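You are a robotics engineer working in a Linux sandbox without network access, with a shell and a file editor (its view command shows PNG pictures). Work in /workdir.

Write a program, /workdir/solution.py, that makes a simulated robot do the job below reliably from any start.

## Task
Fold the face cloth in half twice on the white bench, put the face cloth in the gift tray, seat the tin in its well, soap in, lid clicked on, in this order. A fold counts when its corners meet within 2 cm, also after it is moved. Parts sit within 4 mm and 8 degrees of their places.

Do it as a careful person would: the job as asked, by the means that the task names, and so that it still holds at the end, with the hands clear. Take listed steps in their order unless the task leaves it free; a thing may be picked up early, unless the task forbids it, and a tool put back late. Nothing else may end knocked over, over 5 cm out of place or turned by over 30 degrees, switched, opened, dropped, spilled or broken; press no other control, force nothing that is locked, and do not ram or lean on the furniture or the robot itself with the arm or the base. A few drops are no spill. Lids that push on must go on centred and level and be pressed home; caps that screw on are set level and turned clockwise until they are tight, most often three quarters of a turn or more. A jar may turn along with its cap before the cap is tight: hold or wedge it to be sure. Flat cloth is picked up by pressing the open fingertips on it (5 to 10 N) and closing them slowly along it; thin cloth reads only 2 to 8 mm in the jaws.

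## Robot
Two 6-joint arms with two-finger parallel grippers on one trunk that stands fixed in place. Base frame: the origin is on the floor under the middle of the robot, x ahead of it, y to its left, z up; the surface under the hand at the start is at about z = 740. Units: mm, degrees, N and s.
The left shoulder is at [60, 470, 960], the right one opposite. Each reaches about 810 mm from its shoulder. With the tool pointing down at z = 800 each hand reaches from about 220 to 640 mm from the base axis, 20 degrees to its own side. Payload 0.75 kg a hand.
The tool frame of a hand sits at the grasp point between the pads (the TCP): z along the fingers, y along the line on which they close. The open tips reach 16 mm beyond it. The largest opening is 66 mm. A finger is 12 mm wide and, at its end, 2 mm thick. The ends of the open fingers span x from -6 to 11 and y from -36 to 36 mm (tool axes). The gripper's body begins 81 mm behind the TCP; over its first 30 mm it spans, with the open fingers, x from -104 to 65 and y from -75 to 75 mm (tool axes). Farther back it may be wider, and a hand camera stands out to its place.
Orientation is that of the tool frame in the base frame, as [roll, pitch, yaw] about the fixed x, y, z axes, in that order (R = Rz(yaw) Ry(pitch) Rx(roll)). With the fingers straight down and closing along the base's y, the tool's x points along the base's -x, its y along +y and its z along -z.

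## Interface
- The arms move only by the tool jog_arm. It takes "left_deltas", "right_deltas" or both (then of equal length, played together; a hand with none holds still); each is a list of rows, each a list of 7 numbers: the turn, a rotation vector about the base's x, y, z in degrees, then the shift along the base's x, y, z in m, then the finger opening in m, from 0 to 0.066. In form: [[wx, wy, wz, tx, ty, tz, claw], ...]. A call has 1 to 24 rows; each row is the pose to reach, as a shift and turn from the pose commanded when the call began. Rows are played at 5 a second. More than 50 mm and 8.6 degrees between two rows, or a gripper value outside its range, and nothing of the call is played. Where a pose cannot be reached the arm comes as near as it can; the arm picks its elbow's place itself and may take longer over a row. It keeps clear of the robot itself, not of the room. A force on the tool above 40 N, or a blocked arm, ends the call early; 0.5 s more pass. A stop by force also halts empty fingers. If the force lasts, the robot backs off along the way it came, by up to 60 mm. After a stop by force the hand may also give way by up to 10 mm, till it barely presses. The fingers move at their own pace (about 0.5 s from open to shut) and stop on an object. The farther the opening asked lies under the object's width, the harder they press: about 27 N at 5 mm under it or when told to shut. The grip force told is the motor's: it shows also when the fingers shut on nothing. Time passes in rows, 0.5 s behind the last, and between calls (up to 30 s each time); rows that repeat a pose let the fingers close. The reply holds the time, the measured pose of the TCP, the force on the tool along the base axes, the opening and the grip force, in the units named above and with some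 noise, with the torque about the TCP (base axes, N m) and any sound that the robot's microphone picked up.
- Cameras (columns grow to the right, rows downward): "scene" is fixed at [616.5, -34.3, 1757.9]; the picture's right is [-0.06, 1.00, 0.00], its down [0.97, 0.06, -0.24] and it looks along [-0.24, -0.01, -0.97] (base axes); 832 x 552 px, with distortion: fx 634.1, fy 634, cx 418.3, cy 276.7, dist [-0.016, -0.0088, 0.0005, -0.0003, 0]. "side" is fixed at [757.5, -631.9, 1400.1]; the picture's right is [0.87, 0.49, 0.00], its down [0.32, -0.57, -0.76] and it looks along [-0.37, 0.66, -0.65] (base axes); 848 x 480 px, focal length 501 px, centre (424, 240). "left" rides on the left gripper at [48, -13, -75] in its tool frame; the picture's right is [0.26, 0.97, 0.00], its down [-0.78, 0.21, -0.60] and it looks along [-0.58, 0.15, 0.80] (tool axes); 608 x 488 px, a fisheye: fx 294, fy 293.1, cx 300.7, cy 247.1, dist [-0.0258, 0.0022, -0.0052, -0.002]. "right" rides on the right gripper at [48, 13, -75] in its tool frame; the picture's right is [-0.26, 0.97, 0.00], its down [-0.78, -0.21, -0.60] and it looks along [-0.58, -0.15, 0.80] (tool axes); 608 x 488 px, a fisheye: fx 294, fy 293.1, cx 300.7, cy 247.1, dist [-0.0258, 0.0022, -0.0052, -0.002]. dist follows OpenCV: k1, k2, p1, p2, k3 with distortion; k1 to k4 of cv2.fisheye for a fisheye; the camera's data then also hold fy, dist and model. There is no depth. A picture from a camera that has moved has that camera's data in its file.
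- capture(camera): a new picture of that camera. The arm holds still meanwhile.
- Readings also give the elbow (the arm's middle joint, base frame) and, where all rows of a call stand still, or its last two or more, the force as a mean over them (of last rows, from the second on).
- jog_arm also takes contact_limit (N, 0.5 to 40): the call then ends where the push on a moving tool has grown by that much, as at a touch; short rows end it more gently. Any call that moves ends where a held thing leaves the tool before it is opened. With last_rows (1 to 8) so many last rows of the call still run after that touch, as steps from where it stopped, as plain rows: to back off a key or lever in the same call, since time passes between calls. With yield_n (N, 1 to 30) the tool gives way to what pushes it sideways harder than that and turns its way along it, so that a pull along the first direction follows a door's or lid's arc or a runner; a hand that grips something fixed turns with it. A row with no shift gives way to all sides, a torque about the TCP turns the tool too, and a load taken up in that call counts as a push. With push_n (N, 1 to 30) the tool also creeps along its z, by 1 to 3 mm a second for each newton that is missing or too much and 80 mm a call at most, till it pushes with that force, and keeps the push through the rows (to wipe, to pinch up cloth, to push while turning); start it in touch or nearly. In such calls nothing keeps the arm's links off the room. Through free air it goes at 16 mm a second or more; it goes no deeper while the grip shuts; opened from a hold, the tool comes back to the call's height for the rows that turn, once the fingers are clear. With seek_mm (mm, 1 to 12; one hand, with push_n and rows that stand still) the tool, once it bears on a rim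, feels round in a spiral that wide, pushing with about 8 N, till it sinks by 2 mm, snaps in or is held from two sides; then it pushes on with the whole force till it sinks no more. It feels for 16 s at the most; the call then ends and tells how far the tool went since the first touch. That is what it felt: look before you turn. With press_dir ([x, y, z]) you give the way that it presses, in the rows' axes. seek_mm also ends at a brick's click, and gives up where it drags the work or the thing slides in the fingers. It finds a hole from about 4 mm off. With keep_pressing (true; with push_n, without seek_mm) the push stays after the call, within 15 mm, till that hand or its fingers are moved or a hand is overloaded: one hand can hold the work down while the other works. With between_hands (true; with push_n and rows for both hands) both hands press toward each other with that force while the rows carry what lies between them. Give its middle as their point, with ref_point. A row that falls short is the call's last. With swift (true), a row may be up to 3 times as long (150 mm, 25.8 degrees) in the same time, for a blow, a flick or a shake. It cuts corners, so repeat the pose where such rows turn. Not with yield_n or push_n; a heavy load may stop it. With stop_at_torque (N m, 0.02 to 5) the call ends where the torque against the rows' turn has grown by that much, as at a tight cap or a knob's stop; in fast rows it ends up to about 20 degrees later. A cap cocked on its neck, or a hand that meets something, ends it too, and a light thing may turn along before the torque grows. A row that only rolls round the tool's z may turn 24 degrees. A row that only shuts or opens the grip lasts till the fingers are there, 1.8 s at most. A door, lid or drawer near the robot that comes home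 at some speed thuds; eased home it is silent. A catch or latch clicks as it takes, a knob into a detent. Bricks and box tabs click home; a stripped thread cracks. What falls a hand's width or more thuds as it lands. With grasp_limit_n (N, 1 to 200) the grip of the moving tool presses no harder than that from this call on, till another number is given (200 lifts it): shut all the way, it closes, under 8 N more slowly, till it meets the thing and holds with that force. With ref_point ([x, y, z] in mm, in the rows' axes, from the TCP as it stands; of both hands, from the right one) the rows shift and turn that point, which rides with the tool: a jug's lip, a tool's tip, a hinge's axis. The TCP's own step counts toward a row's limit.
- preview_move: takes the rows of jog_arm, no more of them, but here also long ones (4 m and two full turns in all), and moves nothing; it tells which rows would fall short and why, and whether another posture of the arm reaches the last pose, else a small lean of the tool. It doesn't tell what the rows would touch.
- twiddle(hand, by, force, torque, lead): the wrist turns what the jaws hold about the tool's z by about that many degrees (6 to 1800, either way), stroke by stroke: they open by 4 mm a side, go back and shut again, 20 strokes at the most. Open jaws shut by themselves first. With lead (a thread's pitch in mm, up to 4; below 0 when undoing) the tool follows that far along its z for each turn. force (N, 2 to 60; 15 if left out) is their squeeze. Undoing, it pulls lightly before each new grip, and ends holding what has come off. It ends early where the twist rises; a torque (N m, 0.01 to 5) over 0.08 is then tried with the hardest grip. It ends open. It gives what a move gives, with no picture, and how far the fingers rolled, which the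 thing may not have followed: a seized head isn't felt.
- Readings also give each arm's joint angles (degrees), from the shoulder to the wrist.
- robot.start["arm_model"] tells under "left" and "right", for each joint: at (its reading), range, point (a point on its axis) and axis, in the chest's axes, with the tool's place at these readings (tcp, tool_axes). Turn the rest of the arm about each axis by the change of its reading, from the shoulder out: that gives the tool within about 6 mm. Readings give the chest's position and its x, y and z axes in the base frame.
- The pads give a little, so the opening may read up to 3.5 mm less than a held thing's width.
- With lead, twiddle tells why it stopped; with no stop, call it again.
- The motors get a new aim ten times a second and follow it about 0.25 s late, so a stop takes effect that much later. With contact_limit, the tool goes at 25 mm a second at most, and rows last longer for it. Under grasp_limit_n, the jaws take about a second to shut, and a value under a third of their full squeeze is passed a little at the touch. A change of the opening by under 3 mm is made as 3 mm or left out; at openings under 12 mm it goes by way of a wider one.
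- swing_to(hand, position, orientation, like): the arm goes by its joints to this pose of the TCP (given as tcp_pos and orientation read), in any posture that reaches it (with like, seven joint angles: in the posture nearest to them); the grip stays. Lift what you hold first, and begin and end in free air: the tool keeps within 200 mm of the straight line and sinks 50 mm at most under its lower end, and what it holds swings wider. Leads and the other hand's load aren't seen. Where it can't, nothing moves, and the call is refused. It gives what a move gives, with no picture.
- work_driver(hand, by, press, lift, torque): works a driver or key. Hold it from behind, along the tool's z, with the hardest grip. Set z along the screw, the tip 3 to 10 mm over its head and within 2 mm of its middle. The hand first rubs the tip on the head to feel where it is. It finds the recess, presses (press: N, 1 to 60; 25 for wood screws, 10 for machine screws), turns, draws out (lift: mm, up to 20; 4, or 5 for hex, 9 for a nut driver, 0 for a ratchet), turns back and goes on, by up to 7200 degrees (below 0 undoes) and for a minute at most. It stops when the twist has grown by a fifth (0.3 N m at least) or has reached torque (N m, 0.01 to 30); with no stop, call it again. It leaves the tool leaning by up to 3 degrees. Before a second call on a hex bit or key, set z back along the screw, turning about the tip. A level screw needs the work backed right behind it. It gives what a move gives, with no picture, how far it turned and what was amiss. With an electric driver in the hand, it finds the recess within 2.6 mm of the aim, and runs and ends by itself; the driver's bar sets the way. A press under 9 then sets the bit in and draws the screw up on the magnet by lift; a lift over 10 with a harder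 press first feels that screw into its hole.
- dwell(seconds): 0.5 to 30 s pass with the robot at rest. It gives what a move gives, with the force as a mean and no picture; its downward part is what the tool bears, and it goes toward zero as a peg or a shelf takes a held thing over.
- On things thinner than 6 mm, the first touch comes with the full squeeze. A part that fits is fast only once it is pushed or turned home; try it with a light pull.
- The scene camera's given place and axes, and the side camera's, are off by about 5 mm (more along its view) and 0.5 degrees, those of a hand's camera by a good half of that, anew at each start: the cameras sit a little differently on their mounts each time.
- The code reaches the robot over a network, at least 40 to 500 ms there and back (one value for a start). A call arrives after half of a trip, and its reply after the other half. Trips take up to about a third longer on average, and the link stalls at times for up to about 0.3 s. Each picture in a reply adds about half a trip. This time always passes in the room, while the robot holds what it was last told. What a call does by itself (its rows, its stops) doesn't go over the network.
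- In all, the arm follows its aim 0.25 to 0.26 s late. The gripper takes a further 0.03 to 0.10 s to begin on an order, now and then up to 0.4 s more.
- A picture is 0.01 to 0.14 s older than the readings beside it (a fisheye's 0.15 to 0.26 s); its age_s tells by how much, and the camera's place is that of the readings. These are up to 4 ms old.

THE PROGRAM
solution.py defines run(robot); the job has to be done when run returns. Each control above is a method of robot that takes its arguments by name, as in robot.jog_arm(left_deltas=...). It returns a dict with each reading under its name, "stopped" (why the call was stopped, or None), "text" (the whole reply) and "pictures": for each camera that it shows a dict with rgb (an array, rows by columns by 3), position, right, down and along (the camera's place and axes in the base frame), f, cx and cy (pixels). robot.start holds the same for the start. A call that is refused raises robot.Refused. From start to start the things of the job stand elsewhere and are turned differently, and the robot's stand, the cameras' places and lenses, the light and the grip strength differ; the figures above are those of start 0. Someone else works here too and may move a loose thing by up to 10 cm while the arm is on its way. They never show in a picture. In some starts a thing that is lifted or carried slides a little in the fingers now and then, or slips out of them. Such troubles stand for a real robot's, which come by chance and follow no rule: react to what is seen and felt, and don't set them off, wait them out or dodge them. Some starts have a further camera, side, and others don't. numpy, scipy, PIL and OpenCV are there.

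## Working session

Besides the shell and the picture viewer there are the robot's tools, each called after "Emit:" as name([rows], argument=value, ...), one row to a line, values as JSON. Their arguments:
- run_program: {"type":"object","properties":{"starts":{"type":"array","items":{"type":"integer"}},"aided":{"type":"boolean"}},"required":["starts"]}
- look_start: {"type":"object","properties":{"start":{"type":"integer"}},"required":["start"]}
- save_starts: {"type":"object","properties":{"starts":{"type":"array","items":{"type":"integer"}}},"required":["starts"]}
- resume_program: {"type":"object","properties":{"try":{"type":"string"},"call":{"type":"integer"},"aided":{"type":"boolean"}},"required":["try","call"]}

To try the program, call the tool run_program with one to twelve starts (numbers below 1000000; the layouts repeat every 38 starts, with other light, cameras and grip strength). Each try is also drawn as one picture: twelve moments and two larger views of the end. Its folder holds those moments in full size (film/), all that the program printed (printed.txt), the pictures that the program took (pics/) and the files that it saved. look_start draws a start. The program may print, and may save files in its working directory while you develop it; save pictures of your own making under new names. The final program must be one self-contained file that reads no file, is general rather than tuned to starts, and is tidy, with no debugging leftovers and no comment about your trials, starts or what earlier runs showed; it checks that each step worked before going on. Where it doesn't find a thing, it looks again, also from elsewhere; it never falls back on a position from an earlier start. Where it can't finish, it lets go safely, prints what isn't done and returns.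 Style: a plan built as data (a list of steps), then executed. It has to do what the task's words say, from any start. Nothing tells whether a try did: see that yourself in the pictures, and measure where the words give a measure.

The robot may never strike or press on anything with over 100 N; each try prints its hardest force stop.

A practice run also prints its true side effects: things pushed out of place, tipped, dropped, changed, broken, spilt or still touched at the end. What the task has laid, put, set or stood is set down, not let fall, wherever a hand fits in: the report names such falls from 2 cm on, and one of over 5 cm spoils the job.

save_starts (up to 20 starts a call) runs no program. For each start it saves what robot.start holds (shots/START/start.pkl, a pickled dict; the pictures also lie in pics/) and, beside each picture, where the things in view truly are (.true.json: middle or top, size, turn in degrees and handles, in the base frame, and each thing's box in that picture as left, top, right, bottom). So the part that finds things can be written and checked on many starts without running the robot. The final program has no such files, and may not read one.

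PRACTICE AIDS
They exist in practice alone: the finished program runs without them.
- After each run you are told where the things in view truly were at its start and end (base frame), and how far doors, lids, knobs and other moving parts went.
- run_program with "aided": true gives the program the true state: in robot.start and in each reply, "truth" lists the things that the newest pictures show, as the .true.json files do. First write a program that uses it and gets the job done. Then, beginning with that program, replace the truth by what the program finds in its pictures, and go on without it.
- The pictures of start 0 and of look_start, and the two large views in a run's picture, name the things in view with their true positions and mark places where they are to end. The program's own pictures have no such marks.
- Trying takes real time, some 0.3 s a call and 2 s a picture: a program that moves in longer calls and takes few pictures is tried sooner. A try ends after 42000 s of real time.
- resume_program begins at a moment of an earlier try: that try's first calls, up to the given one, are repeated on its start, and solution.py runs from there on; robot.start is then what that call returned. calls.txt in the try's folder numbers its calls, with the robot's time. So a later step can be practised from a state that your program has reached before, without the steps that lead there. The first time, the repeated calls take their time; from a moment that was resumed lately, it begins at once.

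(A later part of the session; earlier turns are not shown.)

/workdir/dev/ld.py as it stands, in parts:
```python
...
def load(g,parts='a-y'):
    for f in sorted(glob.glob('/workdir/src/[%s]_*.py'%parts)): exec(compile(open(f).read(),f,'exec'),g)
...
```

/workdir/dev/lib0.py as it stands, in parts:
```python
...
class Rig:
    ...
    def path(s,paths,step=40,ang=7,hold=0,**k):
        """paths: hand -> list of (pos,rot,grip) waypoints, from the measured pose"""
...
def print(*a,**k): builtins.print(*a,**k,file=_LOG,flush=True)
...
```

```bash
cd /workdir; cat src/e_arm.py src/f_cal.py
```

```text
# ---------------------------------------------------------------- the arms

def tool_pose(target, azimuth, lean=0.0, roll=0.0, point=(0, 0, 0)):
    """Puts a point of the tool frame on the target, with the hand facing the azimuth.

    lean swings the fingertips forward about the line on which they close, roll swings them to the left.
    """
    rotation = turn(UP * azimuth) @ turn([roll, 0, 0]) @ turn([0, -lean, 0]) @ np.diag([-1.0, 1.0, -1.0])
    return frame(target - rotation @ np.asarray(point, float), rotation)


def waypoints(start, goals, step, swing):
    """Poses of each hand in equally many even steps from start through the goals."""
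    poses = {hand: [] for hand in goals}
    for ends in zip(*goals.values()):
        ends = dict(zip(goals, ends))
        gaps = {hand: step_between(start[hand], ends[hand]) for hand in goals}
        count = int(max(max(np.linalg.norm(gap[:3]) / step, np.linalg.norm(gap[3:]) / swing) for gap in gaps.values())) + 1
        for hand in goals:
            poses[hand] += [nudged(start[hand], gaps[hand] * (k + 1) / count) for k in range(count)]
        start = ends
    return poses


class Arm:
    """An arm's joints, with what is learnt about where its tool and camera truly are."""

    def __init__(self, hand, start):
        model = start["arm_model"][hand]
        chest = frame(start["chest position"], np.array(start["chest axes"], float).T)
        self.hand = hand
        self.moving = [i for i, axis in enumerate(model["axis"]) if np.any(axis)]
        self.rest = np.array(model["at"], float)[self.moving]
        self.limits = np.array(model["range"], float)[self.moving]
        self.points = place(chest, model["point"])[self.moving]
        self.axes = unit(np.array(model["axis"], float)[self.moving]) @ chest[:3, :3].T
        u, _, v = np.linalg.svd(np.array(model["tool_axes"], float).T)
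        self.rest_pose = chest @ frame(model["tcp"], u @ v)
        self.shoulder = self.points[1]
        self.offsets, self.shift, self.lead = np.zeros(6), np.zeros(3), np.zeros(6)
        self.read(start)
        self.opening = float(np.clip(self.width, 0, OPEN))
        self.stated_mount = self.mount = inverse(self.forward(self.joints)[0]) @ stated_pose(start["pictures"][hand])

    def read(self, reply):
        self.joints = np.array(reply[self.hand + "_joint angles"], float)[self.moving]
        self.width = float(reply[self.hand + "_grip_width"])
        self.force = np.array(reply[self.hand + "_force"], float)
        roll, pitch, yaw = reply[self.hand + "_orientation"]
        stated = frame(reply[self.hand + "_tcp_pos"], turn([0, 0, yaw]) @ turn([0, pitch, 0]) @ turn([roll, 0, 0]))
        self.joints = self.backward(stated, self.joints)

    def forward(self, joints):
        """The tool pose by the arm's model, and its change per degree of each joint."""
        chain, axes, points = np.eye(4), [], []
        for axis, point, angle in zip(self.axes, self.points, joints - self.rest):
            axes.append(chain[:3, :3] @ axis)
            points.append(place(chain, point))
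            rotation = turn(axis * angle)
            chain = chain @ frame(point - rotation @ point, rotation)
        pose = chain @ self.rest_pose
        return pose, np.hstack([np.radians(np.cross(axes, pose[:3, 3] - points)), axes]).T

    def backward(self, pose, joints):
        for _ in range(25):
            reached, slopes = self.forward(joints)
            gap = step_between(reached, pose)
            if np.abs(gap).max() < 0.005:
                break
            joints = joints + np.clip(np.linalg.solve(slopes.T @ slopes + 1e-3 * np.eye(6), slopes.T @ gap), -15, 15)
        return joints

    def true_pose(self, joints):
        return moved(self.forward(joints + self.offsets)[0], self.shift)

    @property
    def pose(self):
        return self.true_pose(self.joints)

    @property
    def tips(self):
        return place(self.pose, FINGERTIPS)

    def reaches(self, pose, spare=0.0):
        return np.linalg.norm(place(pose, WRIST) - self.shoulder) <= REACH - spare

    def toward(self, point):
        return azimuth_of(point - self.shoulder)

    def least_lean(self, poses_at, least=0, most=45):
        """The smallest lean at which all the poses that poses_at(lean) lists are within reach."""
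        for lean in range(least, most + 1):
            if all(self.reaches(pose) for pose in poses_at(lean)):
                return lean
        raise Trouble("out of the %s hand's reach" % self.hand)

    def commands(self, poses):
        """For each true pose: the command that leads every joint by its play, the joints and that lead."""
        joints, lead, plan = self.joints, self.lead, []
        for pose in poses:
            goal = self.backward(moved(pose, -self.shift), joints + self.offsets) - self.offsets
            joints, lead = goal, np.clip(lead + 12 * (goal - joints), -PLAY, PLAY)
            plan.append((self.forward(joints + lead)[0], joints, lead))
        return plan


class Rig:
    """The robot, moved and seen through in the true world frame."""

    def __init__(self, robot):
        self.robot = robot
        self.arms = {hand: Arm(hand, robot.start) for hand in HANDS}
        self.left, self.right = self.arms["left"], self.arms["right"]
        self.fixed = {name: stated_pose(picture) for name, picture in robot.start["pictures"].items() if name not in HANDS}

    def jog(self, rows, **options):
        try:
            reply = self.robot.jog_arm(**{hand + "_deltas": rows[hand] for hand in rows}, **options)
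        except self.robot.Refused as refusal:
            raise Trouble("move refused: %s" % refusal)
        for arm in self.arms.values():
            arm.read(reply)
        for hand in rows:
            self.arms[hand].opening = rows[hand][-1][6] * 1000
        return reply

    def follow(self, goals, step=34.0, opening=None, hold=0, **options):
        """Takes the hands through their lists of poses. Only a move with a contact limit may end early."""
        poses = waypoints({hand: self.arms[hand].pose for hand in goals}, goals, step, 6.5)
        count = len(next(iter(poses.values())))
        plans = {hand: self.arms[hand].commands(poses[hand]) for hand in goals}
        before = {hand: self.arms[hand].forward(self.arms[hand].joints + self.arms[hand].lead)[0] for hand in goals}
        commands = waypoints(before, {hand: [entry[0] for entry in plans[hand]] for hand in goals}, 49.0, 8.4)
        for hand in goals:
            commands[hand] += commands[hand][-1:] * hold
        total = len(next(iter(commands.values())))
        for first in range(0, total, 24):
            rows = {}
            for hand in goals:
                claw = (self.arms[hand].opening if opening is None else opening) / 1000
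                steps = [step_between(before[hand], pose) for pose in commands[hand][first:first + 24]]
                rows[hand] = [[*map(float, gap[3:]), *map(float, gap[:3] / 1000), float(claw)] for gap in steps]
                before[hand] = commands[hand][first:first + 24][-1]
            reply = self.jog(rows, **options)
            if reply["stopped"]:
                break
        for hand in goals:
            _, joints, lead = plans[hand][count - 1]
            arm = self.arms[hand]
            arm.lead = np.clip(lead + (0 if reply["stopped"] else joints - arm.joints), -PLAY, PLAY)
        if reply["stopped"] and "contact_limit" not in options:
            raise Trouble("move stopped: %s" % reply["stopped"])
        return reply

    def go(self, goals, within=3.0, tries=5, **options):
        """Follows the poses, then corrects until the hands are that close to the last ones."""
        self.follow(goals, **options)
        for _ in range(tries):
            off = {hand: poses[-1:] for hand, poses in goals.items() if self.distance(hand, poses[-1]) > within}
            if not off:
                return
            self.follow(off, hold=1)

    def distance(self, hand, pose):
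        gap = step_between(self.arms[hand].pose, pose)
        return max(np.linalg.norm(gap[:3]), np.linalg.norm(gap[3:]))

    def grip(self, hands, opening, rows=2, **options):
        return self.jog({hand: [[0.0] * 6 + [opening / 1000]] * rows for hand in hands}, **options)

    def look(self, camera, mask=True):
        picture = self.robot.capture(camera=camera)["pictures"][camera]
        if camera not in HANDS:
            return View(picture, self.fixed[camera])
        arm = self.arms[camera]
        arm.joints = arm.backward(stated_pose(picture) @ inverse(arm.stated_mount), arm.joints)
        view = View(picture, arm.pose @ arm.mount)
        for body in finger_bodies(arm.width) if mask else ():
            view.hide(place(arm.pose, body))
        return view


# ---------------------------------------------------------------- getting ready

class Job:
    """The robot and what is known about the work so far."""

    def __init__(self, robot):
        self.rig = Rig(robot)
        self.tray = None

    def park(self, hands=HANDS):
        """Lifts the hands and takes them out to their own sides, clear of the work and of the cameras' view."""
        goals = {}
        for hand in hands:
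            arm = self.rig.arms[hand]
            rest = tool_pose(level(arm.shoulder + [280, SIDE[hand] * 10, 0], BENCH + 230), 0)
            lifted = moved(arm.pose, UP * max(0, BENCH + 130 - arm.pose[2, 3]))
            while not arm.reaches(lifted):
                lifted = moved(lifted, -5 * heading(arm.toward(lifted[:3, 3])))
            if self.rig.distance(hand, rest) > 25:
                goals[hand] = [lifted, rest]
        if goals:
            self.rig.follow(goals, step=44, hold=1)

    def aim(self, hand, target, distance, swing=0.0, lean=10):
        """A pose within reach whose camera has the target in the free part of its picture."""
        arm = self.rig.arms[hand]
        for extra in range(0, 300, 20):
            for angle in range(lean, 51, 2):
                pose = tool_pose(target, arm.toward(target) + swing, angle,
                                 point=(30 - 0.22 * (distance + extra + 75), 0, distance + extra))
                if arm.reaches(pose, 8):
                    return pose
        raise Trouble("no view within reach")

    def survey_cloth(self, height=3.0):
        self.park()
        self.scene = self.rig.look("scene")
        outline = cloth_outline(self.scene, height)
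        if outline is None:
            raise Trouble("the cloth was not found")
        return outline


def sight(job, hand, target, locate):
    """Views a landmark from three sides. Returns the joints and its pose in the camera's frame for each.

    The fingers in these pictures show how the camera sits on the hand.
    """
    rig, arm = job.rig, job.rig.arms[hand]
    views = []
    for swing, lean, distance in ((0, 20, 200), (25, 30, 230), (-25, 14, 220)):
        rig.follow({hand: [job.aim(hand, target, distance, swing, lean)]}, step=44, opening=OPEN, hold=2)
        views.append((rig.look(hand, mask=False), arm.joints))
    job.park([hand])
    fingers = fit_shape([view.posed(arm.stated_mount) for view, _ in views], finger_edges, np.eye(4),
                        [2.5] * 3 + [0.2] * 3, (28, 20, 12, 8, 5, 3, 2), arm.stated_mount[:3, 3])
    if fingers.support < 0.6:
        raise Trouble("the %s fingers were not recognised" % hand)
    arm.mount = inverse(fingers.pose) @ arm.stated_mount
    sightings = []
    for view, joints in views:
        view.pose = arm.true_pose(joints) @ arm.mount
        for body in finger_bodies(OPEN):
            view.hide(place(arm.true_pose(joints), body))
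        fit = locate(view)
        if fit and fit.support > 0.55 and fit.seen > 0.4:
            sightings.append((joints, inverse(view.pose) @ fit.pose))
    if len(sightings) < 2:
        raise Trouble("the %s hand did not see its landmark" % hand)
    return sightings


def adjust(arm, sightings, landmark, freedom):
    """Learns the arm's errors from sightings of a landmark on the bench, and returns where that truly lies."""
    mount = arm.mount

    def located(x):
        return nudged(landmark, np.array([x[0], x[1], 0, 0, 0, x[2]]))

    def misfit(x):
        arm.offsets, arm.shift, arm.mount = x[3:9], x[9:12], nudged(mount, x[12:])
        gaps = [step_between(arm.true_pose(joints) @ arm.mount @ seen, located(x)) for joints, seen in sightings]
        return (np.array(gaps) / [0.7, 0.7, 0.7, 0.2, 0.2, 0.2]).ravel()

    spread = freedom + [0.5, 0.4, 0.4, 2, 2, 2] + [3] * 3 + [0.4] * 3 + [0.2] * 3
    x = np.zeros(len(spread))
    for scale in (100, 10, 2):
        x = solve(misfit, x, spread, scale, rounds=3)
    if np.abs(misfit(x)).max() > 8:
        arm.offsets, arm.shift = np.zeros(6), np.zeros(3)
        raise Trouble("the %s hand's views do not agree" % arm.hand)
    return located(x)


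def calibrate_left(job):
    """Learns how the left arm and the scene camera are off, with the tray as their common landmark."""
    rig = job.rig
    job.park()
    rough = find_tray(rig.look("scene"), [15, 15, 8, 0.5, 0.5, 5])
    if not rough:
        raise Trouble("the tray was not found")
    yaw = azimuth_of(rough.pose[:3, 0])
    guess = frame(level(rough.pose[:3, 3], BENCH), turn(UP * yaw))
    sightings = sight(job, "left", guess[:3, 3], lambda view: find_tray(view, [20, 20, 15, 3, 3, 5], yaw))
    job.tray = adjust(rig.left, sightings, guess, [8, 8, 1])
    scene = rig.look("scene")
    fit = fit_tray([scene], job.tray, [5, 5, 8, 0.5, 0.5, 0.5], scene.pose[:3, 3])
    if fit.support < 0.55:
        raise Trouble("the tray has moved")
    rig.fixed["scene"] = job.tray @ inverse(fit.pose) @ scene.pose


def calibrate_right(job):
    """Learns how the right arm is off, with the cloth as the landmark."""
    outline = job.survey_cloth()
    landmark = frame(outline.mean(0))
    edges = [outline_edge(outline - outline.mean(0))]
    sightings = sight(job, "right", landmark[:3, 3], lambda view: fit_shape(
        [view], lambda _eye: edges, landmark, [20, 20, 15, 3, 3, 5], (45, 30, 15, 8, 4, 3, 2)))
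    adjust(job.rig.right, sightings, landmark, [1, 1, 0.2])
```

```bash
cd /workdir; cat src/g_fold.py dev/hooks.py dev/x8.py
```

```text
# ---------------------------------------------------------------- folding

P = dict(op1=40, out1=7, roll1=3, back1=37, low1=14, rel1=26, sweep1=5, side1=8, wide1=10, op2=50, out2=8, roll2=6, gx2=68, back2=35, shift2=-3, low2=22, rel2=30, sweep2=5,
         op3=66, out3=5, gx3=32, roll3=14, end3=28, push3=8, z3=10, keep3=0, press3=0, away3=0)
LAYER = 4.5
ARC = ((136, 94), (96, 87), (60, 68), (32, 41), (12, 16), (0, 0))   # how far short of its goal and above it a hem travels


def edge_point(outline, point, outward):
    """Where the outline ends in that direction, on the line through the point."""
    band = outline[np.abs((outline - point) @ np.cross(UP, outward)) < 6]
    return level(point + outward * np.max((band - point) @ outward), BENCH) if len(band) else level(point, BENCH)


def reaching(arm, point, azimuth, least=0, roll=0.0):
    """The most upright pose within reach that has the fingertips on the point."""
    def pose(lean):
        return tool_pose(point, azimuth, lean, roll, FINGERTIPS)
    return pose(arm.least_lean(lambda lean: [pose(lean)], least))


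def pinch(job, grips, opening, layers, push=6):
    """Lowers the open fingers onto the cloth, presses and closes them along it."""
    rig = job.rig
    rig.go({hand: [moved(pose, UP * (LAYER * layers + 16))]
            for hand, pose in grips.items()}, within=2, opening=opening, hold=1)
    for hand, pose in grips.items():
        arm, press = rig.arms[hand], dict(push_n=push, press_dir=[0, 0, -1])
        rig.follow({hand: [moved(arm.pose, UP * (pose[2, 3] + layers - arm.pose[2, 3]))]}, step=6)
        for _ in range(4):
            height = arm.pose[2, 3]
            rig.grip([hand], opening, 3, **press)
            if height - arm.pose[2, 3] < 2 and arm.force[2] > push - 1:
                break
        rig.jog({hand: [[0.0] * 6 + [share * opening / 1000] for share in (1, 0.8, 0.6, 0.4, 0)]}, grasp_limit_n=200, **press)


def fold_away(job):
    """The first fold: both hands take the near corners, draw the cloth within reach and lay them on the far ones."""
    rig = job.rig
    outline = job.survey_cloth()
    corners = corners_of(outline)
    near_edge, right_edge = bench_edges(job.scene, outline)
    things = clutter(job.scene)
    things = things[(np.abs(things[:, 0] - near_edge - 130) < 110) & (things[:, 1] > outline[:, 1].mean())]
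    left_limit = max(min(20, things[:, 1].min(initial=1e3) - 30), right_edge + 320)
    far_limit = max(near_edge + 190, 460)
    across = unit(corners[0] - corners[1])
    azimuth = azimuth_of(across) - 90
    ahead, grips = heading(azimuth), {}
    for hand, corner in zip(HANDS, corners):
        point = edge_point(outline, corner - SIDE[hand] * across * 20, -ahead) + ahead * (P["op1"] / 2 - P["out1"])
        grips[hand] = reaching(rig.arms[hand], point, azimuth - 90 * SIDE[hand], 10, SIDE[hand] * P["roll1"])
    rig.follow({hand: [moved(grips[hand], UP * 110)] for hand in HANDS}, opening=P["op1"])
    pinch(job, grips, P["op1"], 1)
    span = (rig.left.tips - rig.right.tips) @ across + P["wide1"]
    offset = ((rig.left.tips + rig.right.tips) / 2 - corners[:2].mean(0)) @ across + P["side1"]
    rig.follow({hand: [moved(grips[hand], UP * 45)] for hand in HANDS}, step=15)
    probe(job, "lift1")

    def hem(middle, azimuth):
        return {hand: reaching(rig.arms[hand], middle + SIDE[hand] * heading(azimuth + 90) * span / 2,
                               azimuth - 90 * SIDE[hand], 10) for hand in HANDS}

    def both(stations):
        return {hand: [station[hand] for station in stations] for hand in HANDS}

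    start_x = max(near_edge - 10, min(corners[:2, 0].mean(), far_limit - 290))
    rig.follow(both([hem(np.array([start_x, left_limit - 151, BENCH + 30]), 0),
                     hem(np.array([far_limit - 226, left_limit - 151, BENCH + 125]), 0)]), step=20, hold=1)
    far = corners_of(cloth_outline(rig.look("scene")), 0)[2:]
    azimuth = azimuth_of(far[1] - far[0]) - 90
    ahead = heading(azimuth)
    goal = level(far.mean(0), BENCH + P["low1"]) - ahead * P["back1"] + heading(azimuth + 90) * offset
    probe(job, "drag", far)
    arc = [hem(goal - ahead * back + UP * height, azimuth) for back, height in ARC]
    extra = {hand: np.interp(rig.arms[hand].width, [2.65, 2.95], [15, 0]) for hand in HANDS}
    rig.go({hand: [moved(station[hand], ahead * extra[hand]) for station in arc] for hand in HANDS}, within=3, step=20, hold=1)
    slid = dict.fromkeys(HANDS, 0.0)
    for _ in range(4):
        ends = {hand: cloth_end(rig.look(hand), corner, ahead, -SIDE[hand] * np.arange(4, 30, 2)) or 0.0
                for hand, corner in zip(HANDS, far[::-1])}
        note("ends", ends, extra)
        if max(ends[hand] - slid[hand] for hand in HANDS) < 4:
            break
        slid = {hand: max(ends[hand], slid[hand]) for hand in HANDS}
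        rig.go({hand: [moved(station[hand], ahead * (slid[hand] + extra[hand])) for station in arc[-2:]] for hand in HANDS},
               within=3, step=15, hold=1)
    probe(job, "down1", slid)
    rig.grip(HANDS, P["rel1"])
    rig.follow({hand: [moved(arc[-1][hand], ahead * (slid[hand] + extra[hand] + P["sweep1"]) + UP * 25), arc[-4][hand]]
                for hand in HANDS}, step=20)


def fold_across(job):
    """The second fold: the right hand takes the middle of the right edge and lays it on the left one."""
    rig, arm = job.rig, job.rig.right
    outline = job.survey_cloth(6.0)
    corners = corners_of(outline)
    probe(job, "fold1", corners)
    across = unit(corners[3] - corners[2])
    azimuth = azimuth_of(across) - 90
    ahead = heading(azimuth)
    point = edge_point(outline, corners[2] - ahead * P["gx2"], -across) + across * (P["op2"] / 2 - P["out2"])
    grip = reaching(arm, point, azimuth, 0, P["roll2"])
    rig.follow({"right": [moved(grip, UP * 90)], "left": [job.aim("left", corners[3] - across * 10, 220, -15, 25)]}, opening=P["op2"])
    pinch(job, {"right": grip}, P["op2"], 2, 7)
    offset = ahead * ((arm.tips - corners[2]) @ ahead + P["shift2"]) - across * P["back2"] + UP * P["low2"]
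    rig.follow({"right": [moved(grip, UP * 35 + across * 20)]}, step=15)
    probe(job, "lift2")
    corner, stations = level(corners[3], BENCH), ((205, 55), (175, 78)) + ARC[:-2]
    rig.follow({"right": [reaching(arm, corner + offset - across * back + UP * height, azimuth) for back, height in stations]},
               step=20, hold=1)
    stations = ARC[-2:]
    for _ in range(3):
        view = rig.look("left")
        left = cloth_end(view, corner + UP * 3, across, np.arange(8, 30, 2)) or 0.0
        far = cloth_end(view, corner + UP * 6 + across * left, ahead, -np.arange(6, 22, 2)) or 0.0
        corner = corner + across * left + ahead * far
        gap = corner + offset - arm.tips
        probe(job, "aim2", (corner, gap))
        if gap @ across < 4.5 and gap[2] > -15:
            break
        rig.follow({"right": [reaching(arm, corner + offset - across * back + UP * height, azimuth) for back, height in stations]},
                   step=15, hold=1)
        stations = ((0, 0),)
    probe(job, "down2")
    rig.grip(["right"], P["rel2"])
    rig.follow({"right": [reaching(arm, corner + offset + across * P["sweep2"] + UP * 25, azimuth),
                          reaching(arm, corner + offset + UP * 90 - across * 40, azimuth)]}, step=20)


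def carry_cloth(job, again=False):
    """The left hand takes all layers at the open side and lays the cloth into the tray's compartment."""
    rig, arm = job.rig, job.rig.left
    outline = job.survey_cloth(10.0 + again * TRAY_FLOOR)
    corners = corners_of(outline, azimuth_of(job.tray[:3, 0]) + 90 if again else None)
    probe(job, "fold2", corners)
    azimuth = azimuth_of(corners[3] - corners[0])
    ahead, across = heading(azimuth), heading(azimuth + 90)
    half = P["op3"] / 2 * np.array([np.cos(np.radians(P["roll3"])), np.sin(np.radians(P["roll3"]))])
    point = edge_point(outline, corners[3] - ahead * P["gx3"], across) - across * (half[0] - P["out3"]) + UP * (half[1] + again * TRAY_FLOOR)
    offset = (point - corners.mean(0)) @ ahead
    yaw = azimuth_of(job.tray[:3, 0]) + 90
    middle = place(job.tray, (COMPARTMENT_X, 0, TRAY_FLOOR))
    stations = [(point, azimuth), (point + UP * 60 - across * 10, azimuth), (point + UP * 175 - across * 10, azimuth)]
    stations += [(middle + heading(yaw) * offset + heading(yaw + 90) * (P["end3"] - back) + UP * height, yaw)
                 for back, height in ((85, 180), (70, 125), (45, 85), (20, 50), (5, 25), (0, P["z3"]))]
    lean = arm.least_lean(lambda lean: [tool_pose(*stations[end], lean, -P["roll3"], FINGERTIPS) for end in (0, -1)])
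    grip, *path = [reaching(arm, *station, lean, -P["roll3"]) for station in stations]
    rig.follow({"left": [moved(grip, UP * 90)]}, opening=P["op3"])
    pinch(job, {"left": grip}, P["op3"], 4, P["push3"])
    probe(job, "pinch3")
    rig.follow({"left": path[:2]}, step=15)
    rig.follow({"left": path[2:3]}, step=22, hold=1)
    probe(job, "over3")
    rig.go({"left": path[3:]}, within=2.5, tries=3, step=15, hold=1)
    probe(job, "down3", yaw)
    outward = heading(yaw + 90)
    press = dict(push_n=P["press3"], press_dir=[0, 0, -1]) if P["press3"] else {}
    rig.jog({"left": [[0.0] * 3 + [*map(float, outward * P["keep3"] * (opening - 11) / 2000), opening / 1000]
                      for opening in (18, 28, 38, 48, 58, 66, 66)]}, **press)
    probe(job, "open3")
    rig.follow({"left": [moved(arm.pose, UP * 30 + outward * P["away3"]), moved(arm.pose, UP * 100)]}, step=20)
    job.park()
    probe(job, "carried")


# ---- dev hooks
import pickle, builtins, sys, traceback, time as _time
np.set_printoptions(precision=1, suppress=True, linewidth=200)
_OUT = open('out.txt', 'w')
def note(*a): builtins.print(*a, file=_OUT, flush=True)
class Spy:
    def __init__(s, robot):
        s.robot, s.start, s.Refused, s.log, s.truth, s.time = robot, robot.start, robot.Refused, [], {}, 0
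        s.take(robot.start)
    def take(s, r):
        tr = r.get('truth')
        if isinstance(tr, dict): tr = tr['things']
        for t in tr or []:
            if 'centre' in t or t['name'] == 'white bench': s.truth[t['name']] = t
        s.time = r.get('time', s.time)
    def __getattr__(s, name):
        def call(**k):
            r = getattr(s.robot, name)(**k); s.take(r)
            s.log.append((name, k, r))
            if name == 'capture': note(len(s.log), 'capture', k['camera'])
            else:
                hs = [h for h in HANDS if h + '_deltas' in k]
                note(len(s.log), name, 't', r.get('time'), {a: b for a, b in k.items() if 'deltas' not in a} or '',
                     *['%s n%d %s F%s w%s' % (h[0], len(k[h + '_deltas']), np.array(r[h + '_tcp_pos']), np.array(r[h + '_force']), r[h + '_grip_width']) for h in hs], r['stopped'] or '')
            return r
        return call
LAYOUTS={(528, -172): 0, (504, -229): 1, (535, -55): 2, (547, -192): 3, (502, -126): 4, (569, -114): 5, (519, -187): 6, (561, -174): 7, (515, -216): 8, (456, -69): 9, (541, -204): 10, (516, -167): 11, (496, -126): 12, (450, -85): 13, (570, -78): 14, (480, -226): 15, (510, -221): 16, (486, -248): 17, (524, -122): 18, (516, -221): 19, (559, -143): 20, (504, -21): 21, (517, -96): 22, (467, -146): 23, (525, -134): 24, (550, -177): 25, (521, -64): 26, (471, -132): 27, (498, -128): 28, (501, -223): 29, (464, -2): 30, (434, -138): 31, (486, -108): 32, (501, -93): 33, (495, -196): 34, (539, -171): 35, (533, -148): 36, (532, -252): 37}
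def layout():
    c=[t for t in (SPY.start['truth']['things'] if isinstance(SPY.start['truth'],dict) else SPY.start['truth']) if t['name']=='face cloth'][0]['centre']
    return LAYOUTS[min(LAYOUTS,key=lambda k:abs(k[0]-c[0])+abs(k[1]-c[1]))]
def run(robot):
    global SPY
    SPY = Spy(robot); job = Job(SPY); SPY.job = job; SPY.extra = {}
    try: experiment(job)
    except Exception: builtins.print(traceback.format_exc().split('\n')[-2][-200:]); note(traceback.format_exc())
    finally:
        for e in SPY.log:
            for p in e[2].get('pictures', {}).values(): p.pop('rgb', None)
        cal = {h: (a.offsets, a.shift, a.mount) for h, a in job.rig.arms.items()}
        st = {**SPY.start, "pictures": {c: {k: v for k, v in p.items() if k != "rgb"} for c, p in SPY.start["pictures"].items()}}
        pickle.dump(dict(start=st, log=SPY.log, cal=cal, fixed=job.rig.fixed, tray=job.tray, extra=SPY.extra), open('log.pkl', 'wb'))
def prepare(job):
    calibrate_left(job); t=SPY.truth['gift tray']; SPY.W=job.tray@inverse(frame(level(t['centre'],740),turn(UP*t['yaw']))); SPY.W=frame(job.tray[:3,3]-level(t['centre'],740))
    calibrate_right(job); tcorners(); note('cal',job.rig.right.offsets,job.rig.right.shift,SPY.W[:3,3])
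ORDER=[]
def tcorners():
    c=np.array(SPY.truth['face cloth']['own_corners'],float)
    if not ORDER:
        a=np.degrees(np.arctan2(*(c-c.mean(0))[:,[1,0]].T)); ORDER.extend(int(np.argmin(np.abs(wrapped(a-t)))) for t in (135,-135,-45,45))
    return place(SPY.W,c[ORDER])
def I(a): return ' '.join('%d'%round(x) for x in np.ravel(a))
def probe(job,tag,data=None):
    rig=job.rig
    for c in {'pinch3':['left'],'down3':['left']}.get(tag,[]): rig.look(c)
    c=tcorners(); tips={h:a.tips for h,a in rig.arms.items()}
    SPY.extra.setdefault('probe',[]).append((tag,len(SPY.log),c,tips,{h:a.width for h,a in rig.arms.items()},data,SPY.truth['face cloth']['top_z'],dict(P)))
    note('##',tag,c.round().tolist(),tips,data)
    if tag=='fold1': print(tag,*[I((c[k]-c[3-k])[:2]) for k in (0,1)],sep='|',end=' ')
    if tag in('fold2','end'): print(*[I((c[k]-c[3])[:2]) for k in (0,1,2)],'=%d'%np.linalg.norm(c[:,None,:2]-c[:,:2],axis=2).max(),sep='|',end=' ')
def pleat(job,again):
    rig,arm=job.rig,job.rig.left
    outline=job.survey_cloth(10.0+again*TRAY_FLOOR); yaw=azimuth_of(job.tray[:3,0])+90
    corners=corners_of(outline,yaw if again else None); probe(job,'fold2',corners)
    az=azimuth_of(corners[3]-corners[0]); A,B=heading(az),heading(az+90)
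    d=np.array([76-P['cx'],76-P['cy'],0.])
    if P['az']==0: point=edge_point(outline,corners[3]-A*P['cx'],B)-B*P['cy']
    else: point=edge_point(outline,corners[3]-B*P['cy'],A)-A*P['cx']
    point=level(point,BENCH+again*TRAY_FLOOR+10)
    goal=place(job.tray,(COMPARTMENT_X,0,TRAY_FLOOR+14))+turn(UP*yaw)@d*0.6; e=turn(UP*yaw)@d; top=110+np.linalg.norm(d)*1.3
    st=[(point,az),(point+UP*50-turn(UP*az)@d*.2,az),(point+UP*top-turn(UP*az)@d*.2,az)]+[(goal-e*b+UP*h*top,yaw) for b,h in(((1.5,1),(1.25,.68),(.8,.45),(.35,.24),(.1,.09),(0,0)),((1.5,1),(1.1,.7),(.45,.48),(0,.3),(0,.12),(0,0)))[P['late']]]
    st=[(p,a+P['az']) for p,a in st]
    lean=arm.least_lean(lambda l:[tool_pose(*st[k],l,0,FINGERTIPS) for k in(0,-1)],(32 if P['az']==0 else 18)*again)
    grip,*path=[reaching(arm,*s,lean) for s in st]
    rig.follow({'left':[moved(grip,UP*90)]},opening=P['op3'])
    rig.go({'left':[moved(grip,UP*26)]},within=2,hold=1)
    press=dict(push_n=P['push3'],press_dir=[0,0,-1]); rig.follow({'left':[moved(arm.pose,UP*(grip[2,3]+3-arm.pose[2,3]))]},step=6)
    for _ in range(4):
        h=arm.pose[2,3]; rig.grip(['left'],P['op3'],3,**press)
        if h-arm.pose[2,3]<2 and arm.force[2]>P['push3']-1: break
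    rig.jog({'left':[[0.]*3+[*map(float,-B*P['keep']*min(1-k,.75)*.033),k*P['op3']/1000] for k in(1,.88,.76,.64,.52,.4,.2,0)]},grasp_limit_n=200,**press)
    probe(job,'pinch3')
    rig.follow({'left':path[:2]},step=15); rig.follow({'left':path[2:3]},step=22,hold=1); probe(job,'over3')
    rig.go({'left':path[3:]},within=2.5,tries=3,step=15,hold=1); probe(job,'down3',yaw)
    press=dict(push_n=P['press3'],press_dir=[0,0,-1]) if P['press3'] else {}
    w=arm.width; rig.jog({'left':[[0.]*6+[float(w+(P['op3']-w)*k)/1000] for k in(.1,.25,.4,.55,.7,.85,.999,.999)]},**press); probe(job,'open3')
    rig.follow({'left':[moved(arm.pose,UP*30),moved(arm.pose,UP*100)]},step=20); job.park(); probe(job,'carried')
VARIANTS=[dict(),dict(cy=41),dict(push3=14),dict(cx=30,cy=44,push3=12,late=1),dict(az=-90,cx=46,cy=40,push3=10),dict(cy=44,push3=10,keep=1,late=1)]
STARTS=[0,2,9,12,5,13,15,26,31,33,21,17]
def experiment(job):
    k=STARTS.index(layout()); P.update(press3=5,cx=40,cy=48,az=0,late=0,keep=0); base=dict(P)
    prepare(job); fold_away(job); fold_across(job)
    for cycle in range(3):
        v=(k+2*cycle+(k>5)*(cycle>0))%6; P.update(base); P.update(VARIANTS[v],variant=v)
        try: pleat(job,cycle>0)
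        except Trouble as e:
            print(e); P.update(base); P.update(VARIANTS[4],variant=4); SPY.extra['probe'].pop(); pleat(job,cycle>0)
    job.rig.look('scene'); probe(job,'end')
```

View /workdir/start0/pics/000_scene.png

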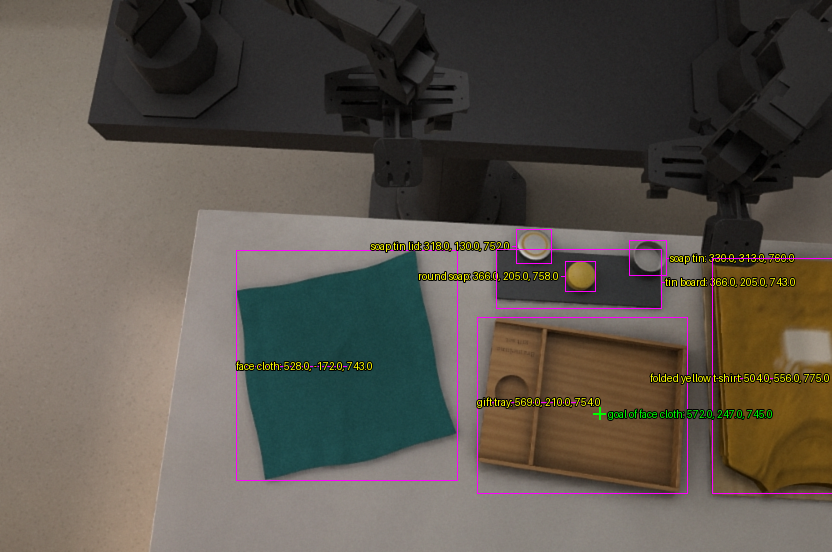

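```bash
cd /workdir; ls dev runs | head -150 | tr '\n' ' '; echo; cat dev/mock.py; cat dev/ld.py; python3 - <<'E'
import json
t=json.load(open('shots/0/pics/000_scene.true.json')) if __import__('os').path.exists('shots/0/pics/000_scene.true.json') else None
print(json.dumps(t)[:3500])
E
```

```text
dev: NOTES.md an1.py an2.py build.sh camerr.py e1.py e2.py e3.py e4.py f1.py fing.py fing2.py g_fold_014.py g_fold_old.py geo.py hooks.py img kin.py layouts.txt ld.py lib0.py lint.py m4.py m5.py m6.py m7.py m8.py mock.py mont.py ov.py pm.py pm2.py poseerr.pkl sheet.py t1.py t10.py t11.py t12.py t13.py t14.py t15.py t16.py t17.py t18.py t19.py t2.py t20.py t21.py t22.py t23.py t24.py t25.py t26.py t27.py t28.py t29.py t3.py t30.py t31.py t32.py t33.py t4.py t5.py t6.py t7.py t8.py t9.py tab.py tray1.py x1.py x2.py x3.py x4.py x5.py x6.py x7.py x8.py zoom.py  runs: 003_start0 004_start0 004_start11 004_start4 005_start0 005_start21 005_start37 006_start0 006_start11 006_start2 006_start3 006_start4 006_start5 007_start0 007_start14 007_start21 007_start3 007_start31 007_start36 007_start37 007_start5 007_start8 007_start9 008_start0 008_start21 008_start37 009_start0 009_start15 009_start17 009_start2 009_start21 009_start31 009_start5 009_start9 010_start0 010_start15 010_start17 010_start2 010_start21 010_start31 010_start5 010_start9 011_start0 011_start15 011_start17 011_start2 011_start21 011_start31 011_start5 011_start9 012_start0 012_start15 012_start17 012_start2 012_start21 012_start37 012_start5 012_start9 013_start0 013_start15 013_start17 013_start2 013_start21 013_start37 013_start5 013_start9 014_start0 014_start12 014_start13 
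"""Kinematic stand-in: follows commands exactly; pictures are those of the start."""
import pickle, numpy as np, copy
class Refused(Exception): pass
class Mock:
    Refused=Refused
    def __init__(s,G,n):
        s.G=G; s.start=pickle.load(open('/workdir/shots/%d/start.pkl'%n,'rb')); s.arms={h:G['Arm'](h,s.start) for h in G['HANDS']}
        s.state=dict(s.start); s.time=0; s.worst=[]; s.calls=0
    def jog_arm(s,**k):
        G=s.G; s.calls+=1
        for h,a in s.arms.items():
            rows=k.get(h+'_deltas')
            if rows is None: continue
            assert 1<=len(rows)<=24
            p0=a.forward(a.joints)[0]; last=p0
            for r in rows:
                p=G['nudged'](p0,np.r_[np.array(r[3:6])*1000,r[:3]]); g=G['step_between'](last,p); last=p
                if np.linalg.norm(g[:3])>50 or np.linalg.norm(g[3:])>8.6 or not 0<=r[6]<=0.066: raise Refused('row too long')
                a.joints=a.backward(p,a.joints); e=np.linalg.norm(G['step_between'](a.forward(a.joints)[0],p))
                out=np.maximum(a.limits[:,0]-a.joints,a.joints-a.limits[:,1])
                if e>1 or out.max()>-2 or abs(a.joints[4])<14: s.worst.append((s.calls,h,round(e),int(out.argmax()),round(out.max()),round(a.joints[4]),p[:3,3].round().tolist()))
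            p=a.forward(a.joints)[0]; R=p[:3,:3]; q=np.zeros(7); q[a.moving]=a.joints
            s.state.update({h+'_joint angles':q,h+'_tcp_pos':p[:3,3],h+'_grip_width':max(rows[-1][6]*1000,5),h+'_force':[0,0,10.],
              h+'_orientation':np.degrees([np.arctan2(R[2,1],R[2,2]),-np.arcsin(R[2,0]),np.arctan2(R[1,0],R[0,0])])})
            n=len(rows)
        s.time+=n/5+.5; return {**s.state,'time':s.time,'stopped':None,'pictures':{},'text':''}
    def capture(s,camera):
        G=s.G; pic=dict(s.start['pictures'][camera])
        if camera in s.arms:
            a=s.arms[camera]; p=a.forward(a.joints)[0]@a.stated_mount; pic.update(position=p[:3,3],right=p[:3,0],down=p[:3,1],along=p[:3,2])
        return {'pictures':{camera:pic},'stopped':None}
import glob,pickle,json,sys,time
import numpy as np
np.set_printoptions(precision=2,suppress=True,linewidth=200)
def load(g,parts='a-y'):
    for f in sorted(glob.glob('/workdir/src/[%s]_*.py'%parts)): exec(compile(open(f).read(),f,'exec'),g)
def start(i): return pickle.load(open(f'/workdir/shots/{i}/start.pkl','rb'))
def truth(i):
    out={}
    for c in('scene','left','right','side'):
        for t in json.load(open(f'/workdir/shots/{i}/pics/000_{c}.true.json'))['things']:
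            if 'centre' in t or t['name']=='white bench': out.setdefault(t['name'],t)
    return out
def grid(ims,cols,w,name='a'):
    import cv2
    ims=[cv2.resize(np.ascontiguousarray(i),(w,int(i.shape[0]*w/i.shape[1])),interpolation=cv2.INTER_AREA if w<i.shape[1] else cv2.INTER_CUBIC) for i in ims]; rows=[]
    for k in range(0,len(ims),cols):
        r=ims[k:k+cols]; h=max(i.shape[0] for i in r)
        rows.append(np.hstack([np.pad(i,((0,h-i.shape[0]),(0,0),(0,0))) for i in r]+[np.zeros((h,w,3),np.uint8)]*(cols-len(r))))
    cv2.imwrite(f'/workdir/dev/img/{name}.png',np.vstack(rows)[:,:,::-1])
def draw(v,sets,scale=1,crop=None,mask=True):
    import cv2
    im=v.rgb.copy()
    if mask: im[v.clear==0]=im[v.clear==0]*0.6+[70,0,70]
    im=cv2.resize(im.astype(np.uint8),None,fx=scale,fy=scale,interpolation=cv2.INTER_CUBIC)
    for P,col in sets:
        for p in v.project(P).reshape(-1,3-1): cv2.circle(im,(int(round((p[0]+.5)*scale-.5)),int(round((p[1]+.5)*scale-.5))),1,col,-1)
    if crop is not None:
        c=v.project(crop[0])*scale; r=crop[1]*scale; im=np.pad(im,((r,r),(r,r),(0,0))); im=im[int(c[1]):int(c[1])+2*r,int(c[0]):int(c[0])+2*r]
    return im
class Replay:
    class Refused(Exception): pass
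    def __init__(s,run):
        import cv2,re
        s.dir='/workdir/runs/'+run; s.d=pickle.load(open(s.dir+'/log.pkl','rb')); s.log=s.d['log']; s.n=0
        s.start=s.d.get('start') or start(int(re.search(r'start(\d+)',run).group(1)))
        for c,p in s.start['pictures'].items():
            if 'rgb' not in p: p['rgb']=s.rgb(0,c)
    def rgb(s,n,c):
        import cv2
        fs=[f for f in sorted(glob.glob(s.dir+'/pics/*.png')) if '/000_' not in f]
        f=fs[s.captures().index(n)] if n else f'{s.dir}/pics/000_{c}.png'; assert c in f.split('/')[-1]
        return cv2.imread(f)[:,:,::-1].copy()
    def reply(s,n):
        r=dict(s.log[n-1][2]); r['pictures']={c:{**p,'rgb':s.rgb(n,c)} for c,p in r.get('pictures',{}).items()}; return r
    def __getattr__(s,name):
        def call(**k):
            s.n+=1; assert s.log[s.n-1][0]==name,(s.n,name,s.log[s.n-1][0]); return s.reply(s.n)
        return call
    def truth(s,n):
        out={}
        for r in [s.start]+[e[2] for e in s.log[:n]]:
            tr=r.get('truth')
            if isinstance(tr,dict): tr=tr['things']
            for t in tr or []:
                if 'centre' in t or t['name']=='white bench': out[t['name']]=t
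        return out
    def captures(s,cam=None): return [i+1 for i,e in enumerate(s.log) if e[0]=='capture' and cam in (None,e[1]['camera'])]
    def view(s,G,n):
        """calibrated view of call n, and the rig at that time"""
        rig=G['Rig'](s); rig.fixed=s.d['fixed']
        for h,a in rig.arms.items(): a.offsets,a.shift,a.mount=s.d['cal'][h]
        for e in s.log[:n][::-1]:
            if 'time' in e[2]:
                for a in rig.arms.values(): a.read(e[2])
                break
        s.n=n-1; return rig.look(s.log[n-1][1]['camera']),rig
def scatter(x,y,c=None,title='',w=300,h=240,lines=False):
    import cv2
    im=np.full((h,w,3),255,np.uint8); x,y=np.asarray(x,float),np.asarray(y,float)
    lo=np.array([x.min(),y.min()]); hi=np.array([x.max(),y.max()]); sp=np.maximum(hi-lo,1e-6)
    f=lambda a,b:(int(10+(a-lo[0])/sp[0]*(w-20)),int(h-22-(b-lo[1])/sp[1]*(h-44)))
    cv2.line(im,f(lo[0],0),f(hi[0],0),(200,200,200)); cv2.line(im,f(0,lo[1]),f(0,hi[1]),(200,200,200))
    for i in range(len(x)):
        u=0 if c is None else float(np.clip(c[i],-1,1)); cv2.circle(im,f(x[i],y[i]),2,(int(120+135*u),int(120-120*abs(u)),int(120-135*u)) if abs(u)<.88 else ((255,0,0) if u>0 else (0,0,255)),-1)
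    cv2.putText(im,'%s y %.2f..%.2f'%(title,lo[1],hi[1]),(4,13),0,.42,(0,0,0)); cv2.putText(im,'x %.2f..%.2f'%(lo[0],hi[0]),(4,h-5),0,.42,(0,0,0)); cv2.rectangle(im,(0,0),(w-1,h-1),(0,0,0)); return im
{"time_s": 0.0, "things": [{"name": "face cloth", "centre": [528.0, -172.0, 743.0], "corners": [[333.0, -66.0, 743.0], [420.0, -355.0, 743.0], [712.0, -274.0, 743.0], [626.0, 15.0, 743.0]], "top_z": 745.0, "own_corners": [[333.0, -66.0, 743.0], [420.0, -355.0, 743.0], [712.0, -274.0, 743.0], [626.0, 15.0, 743.0]], "lies_open": 1.0, "box": [236, 250, 457, 480]}, {"name": "white bench", "top": [680.0, 190.0, 740.0], "size": [1250.0, 790.0], "yaw": -90.0}, {"name": "gift tray", "top": [572.0, 247.0, 745.0], "size": [215.0, 210.0], "yaw": -95.0}, {"name": "gift tray", "centre": [569.0, 210.0, 754.0], "size": [302.0, 222.0, 28.0], "yaw": -95.0, "tilt": 0, "foot_top_z": [740.0, 768.0], "box": [477, 317, 687, 493]}, {"name": "soap tin", "centre": [330.0, 313.0, 760.0], "size": [52.0, 52.0, 28.0], "yaw": -129.0, "tilt": 0, "foot_top_z": [746.0, 774.0], "box": [629, 240, 666, 275]}, {"name": "round soap", "centre": [366.0, 205.0, 758.0], "size": [44.0, 44.0, 24.0], "yaw": 90.0, "tilt": 0, "foot_top_z": [746.0, 770.0], "box": [565, 261, 595, 291]}, {"name": "soap tin lid", "centre": [318.0, 130.0, 752.0], "size": [58.0, 56.0, 13.0], "yaw": -172.0, "tilt": 10, "foot_top_z": [739.0, 764.0], "box": [516, 229, 551, 263]}, {"name": "tin board", "centre": [366.0, 205.0, 743.0], "size": [270.0, 85.0, 6.0], "yaw": -90.0, "tilt": 0, "foot_top_z": [740.0, 746.0], "box": [496, 249, 661, 308]}, {"name": "folded yellow t-shirt", "centre": [504.0, 556.0, 775.0], "size": [286.0, 372.0, 20.0], "yaw": -89.0, "tilt": 0, "foot_top_z": [766.0, 785.0], "box": [712, 258, 839, 493]}]}
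```

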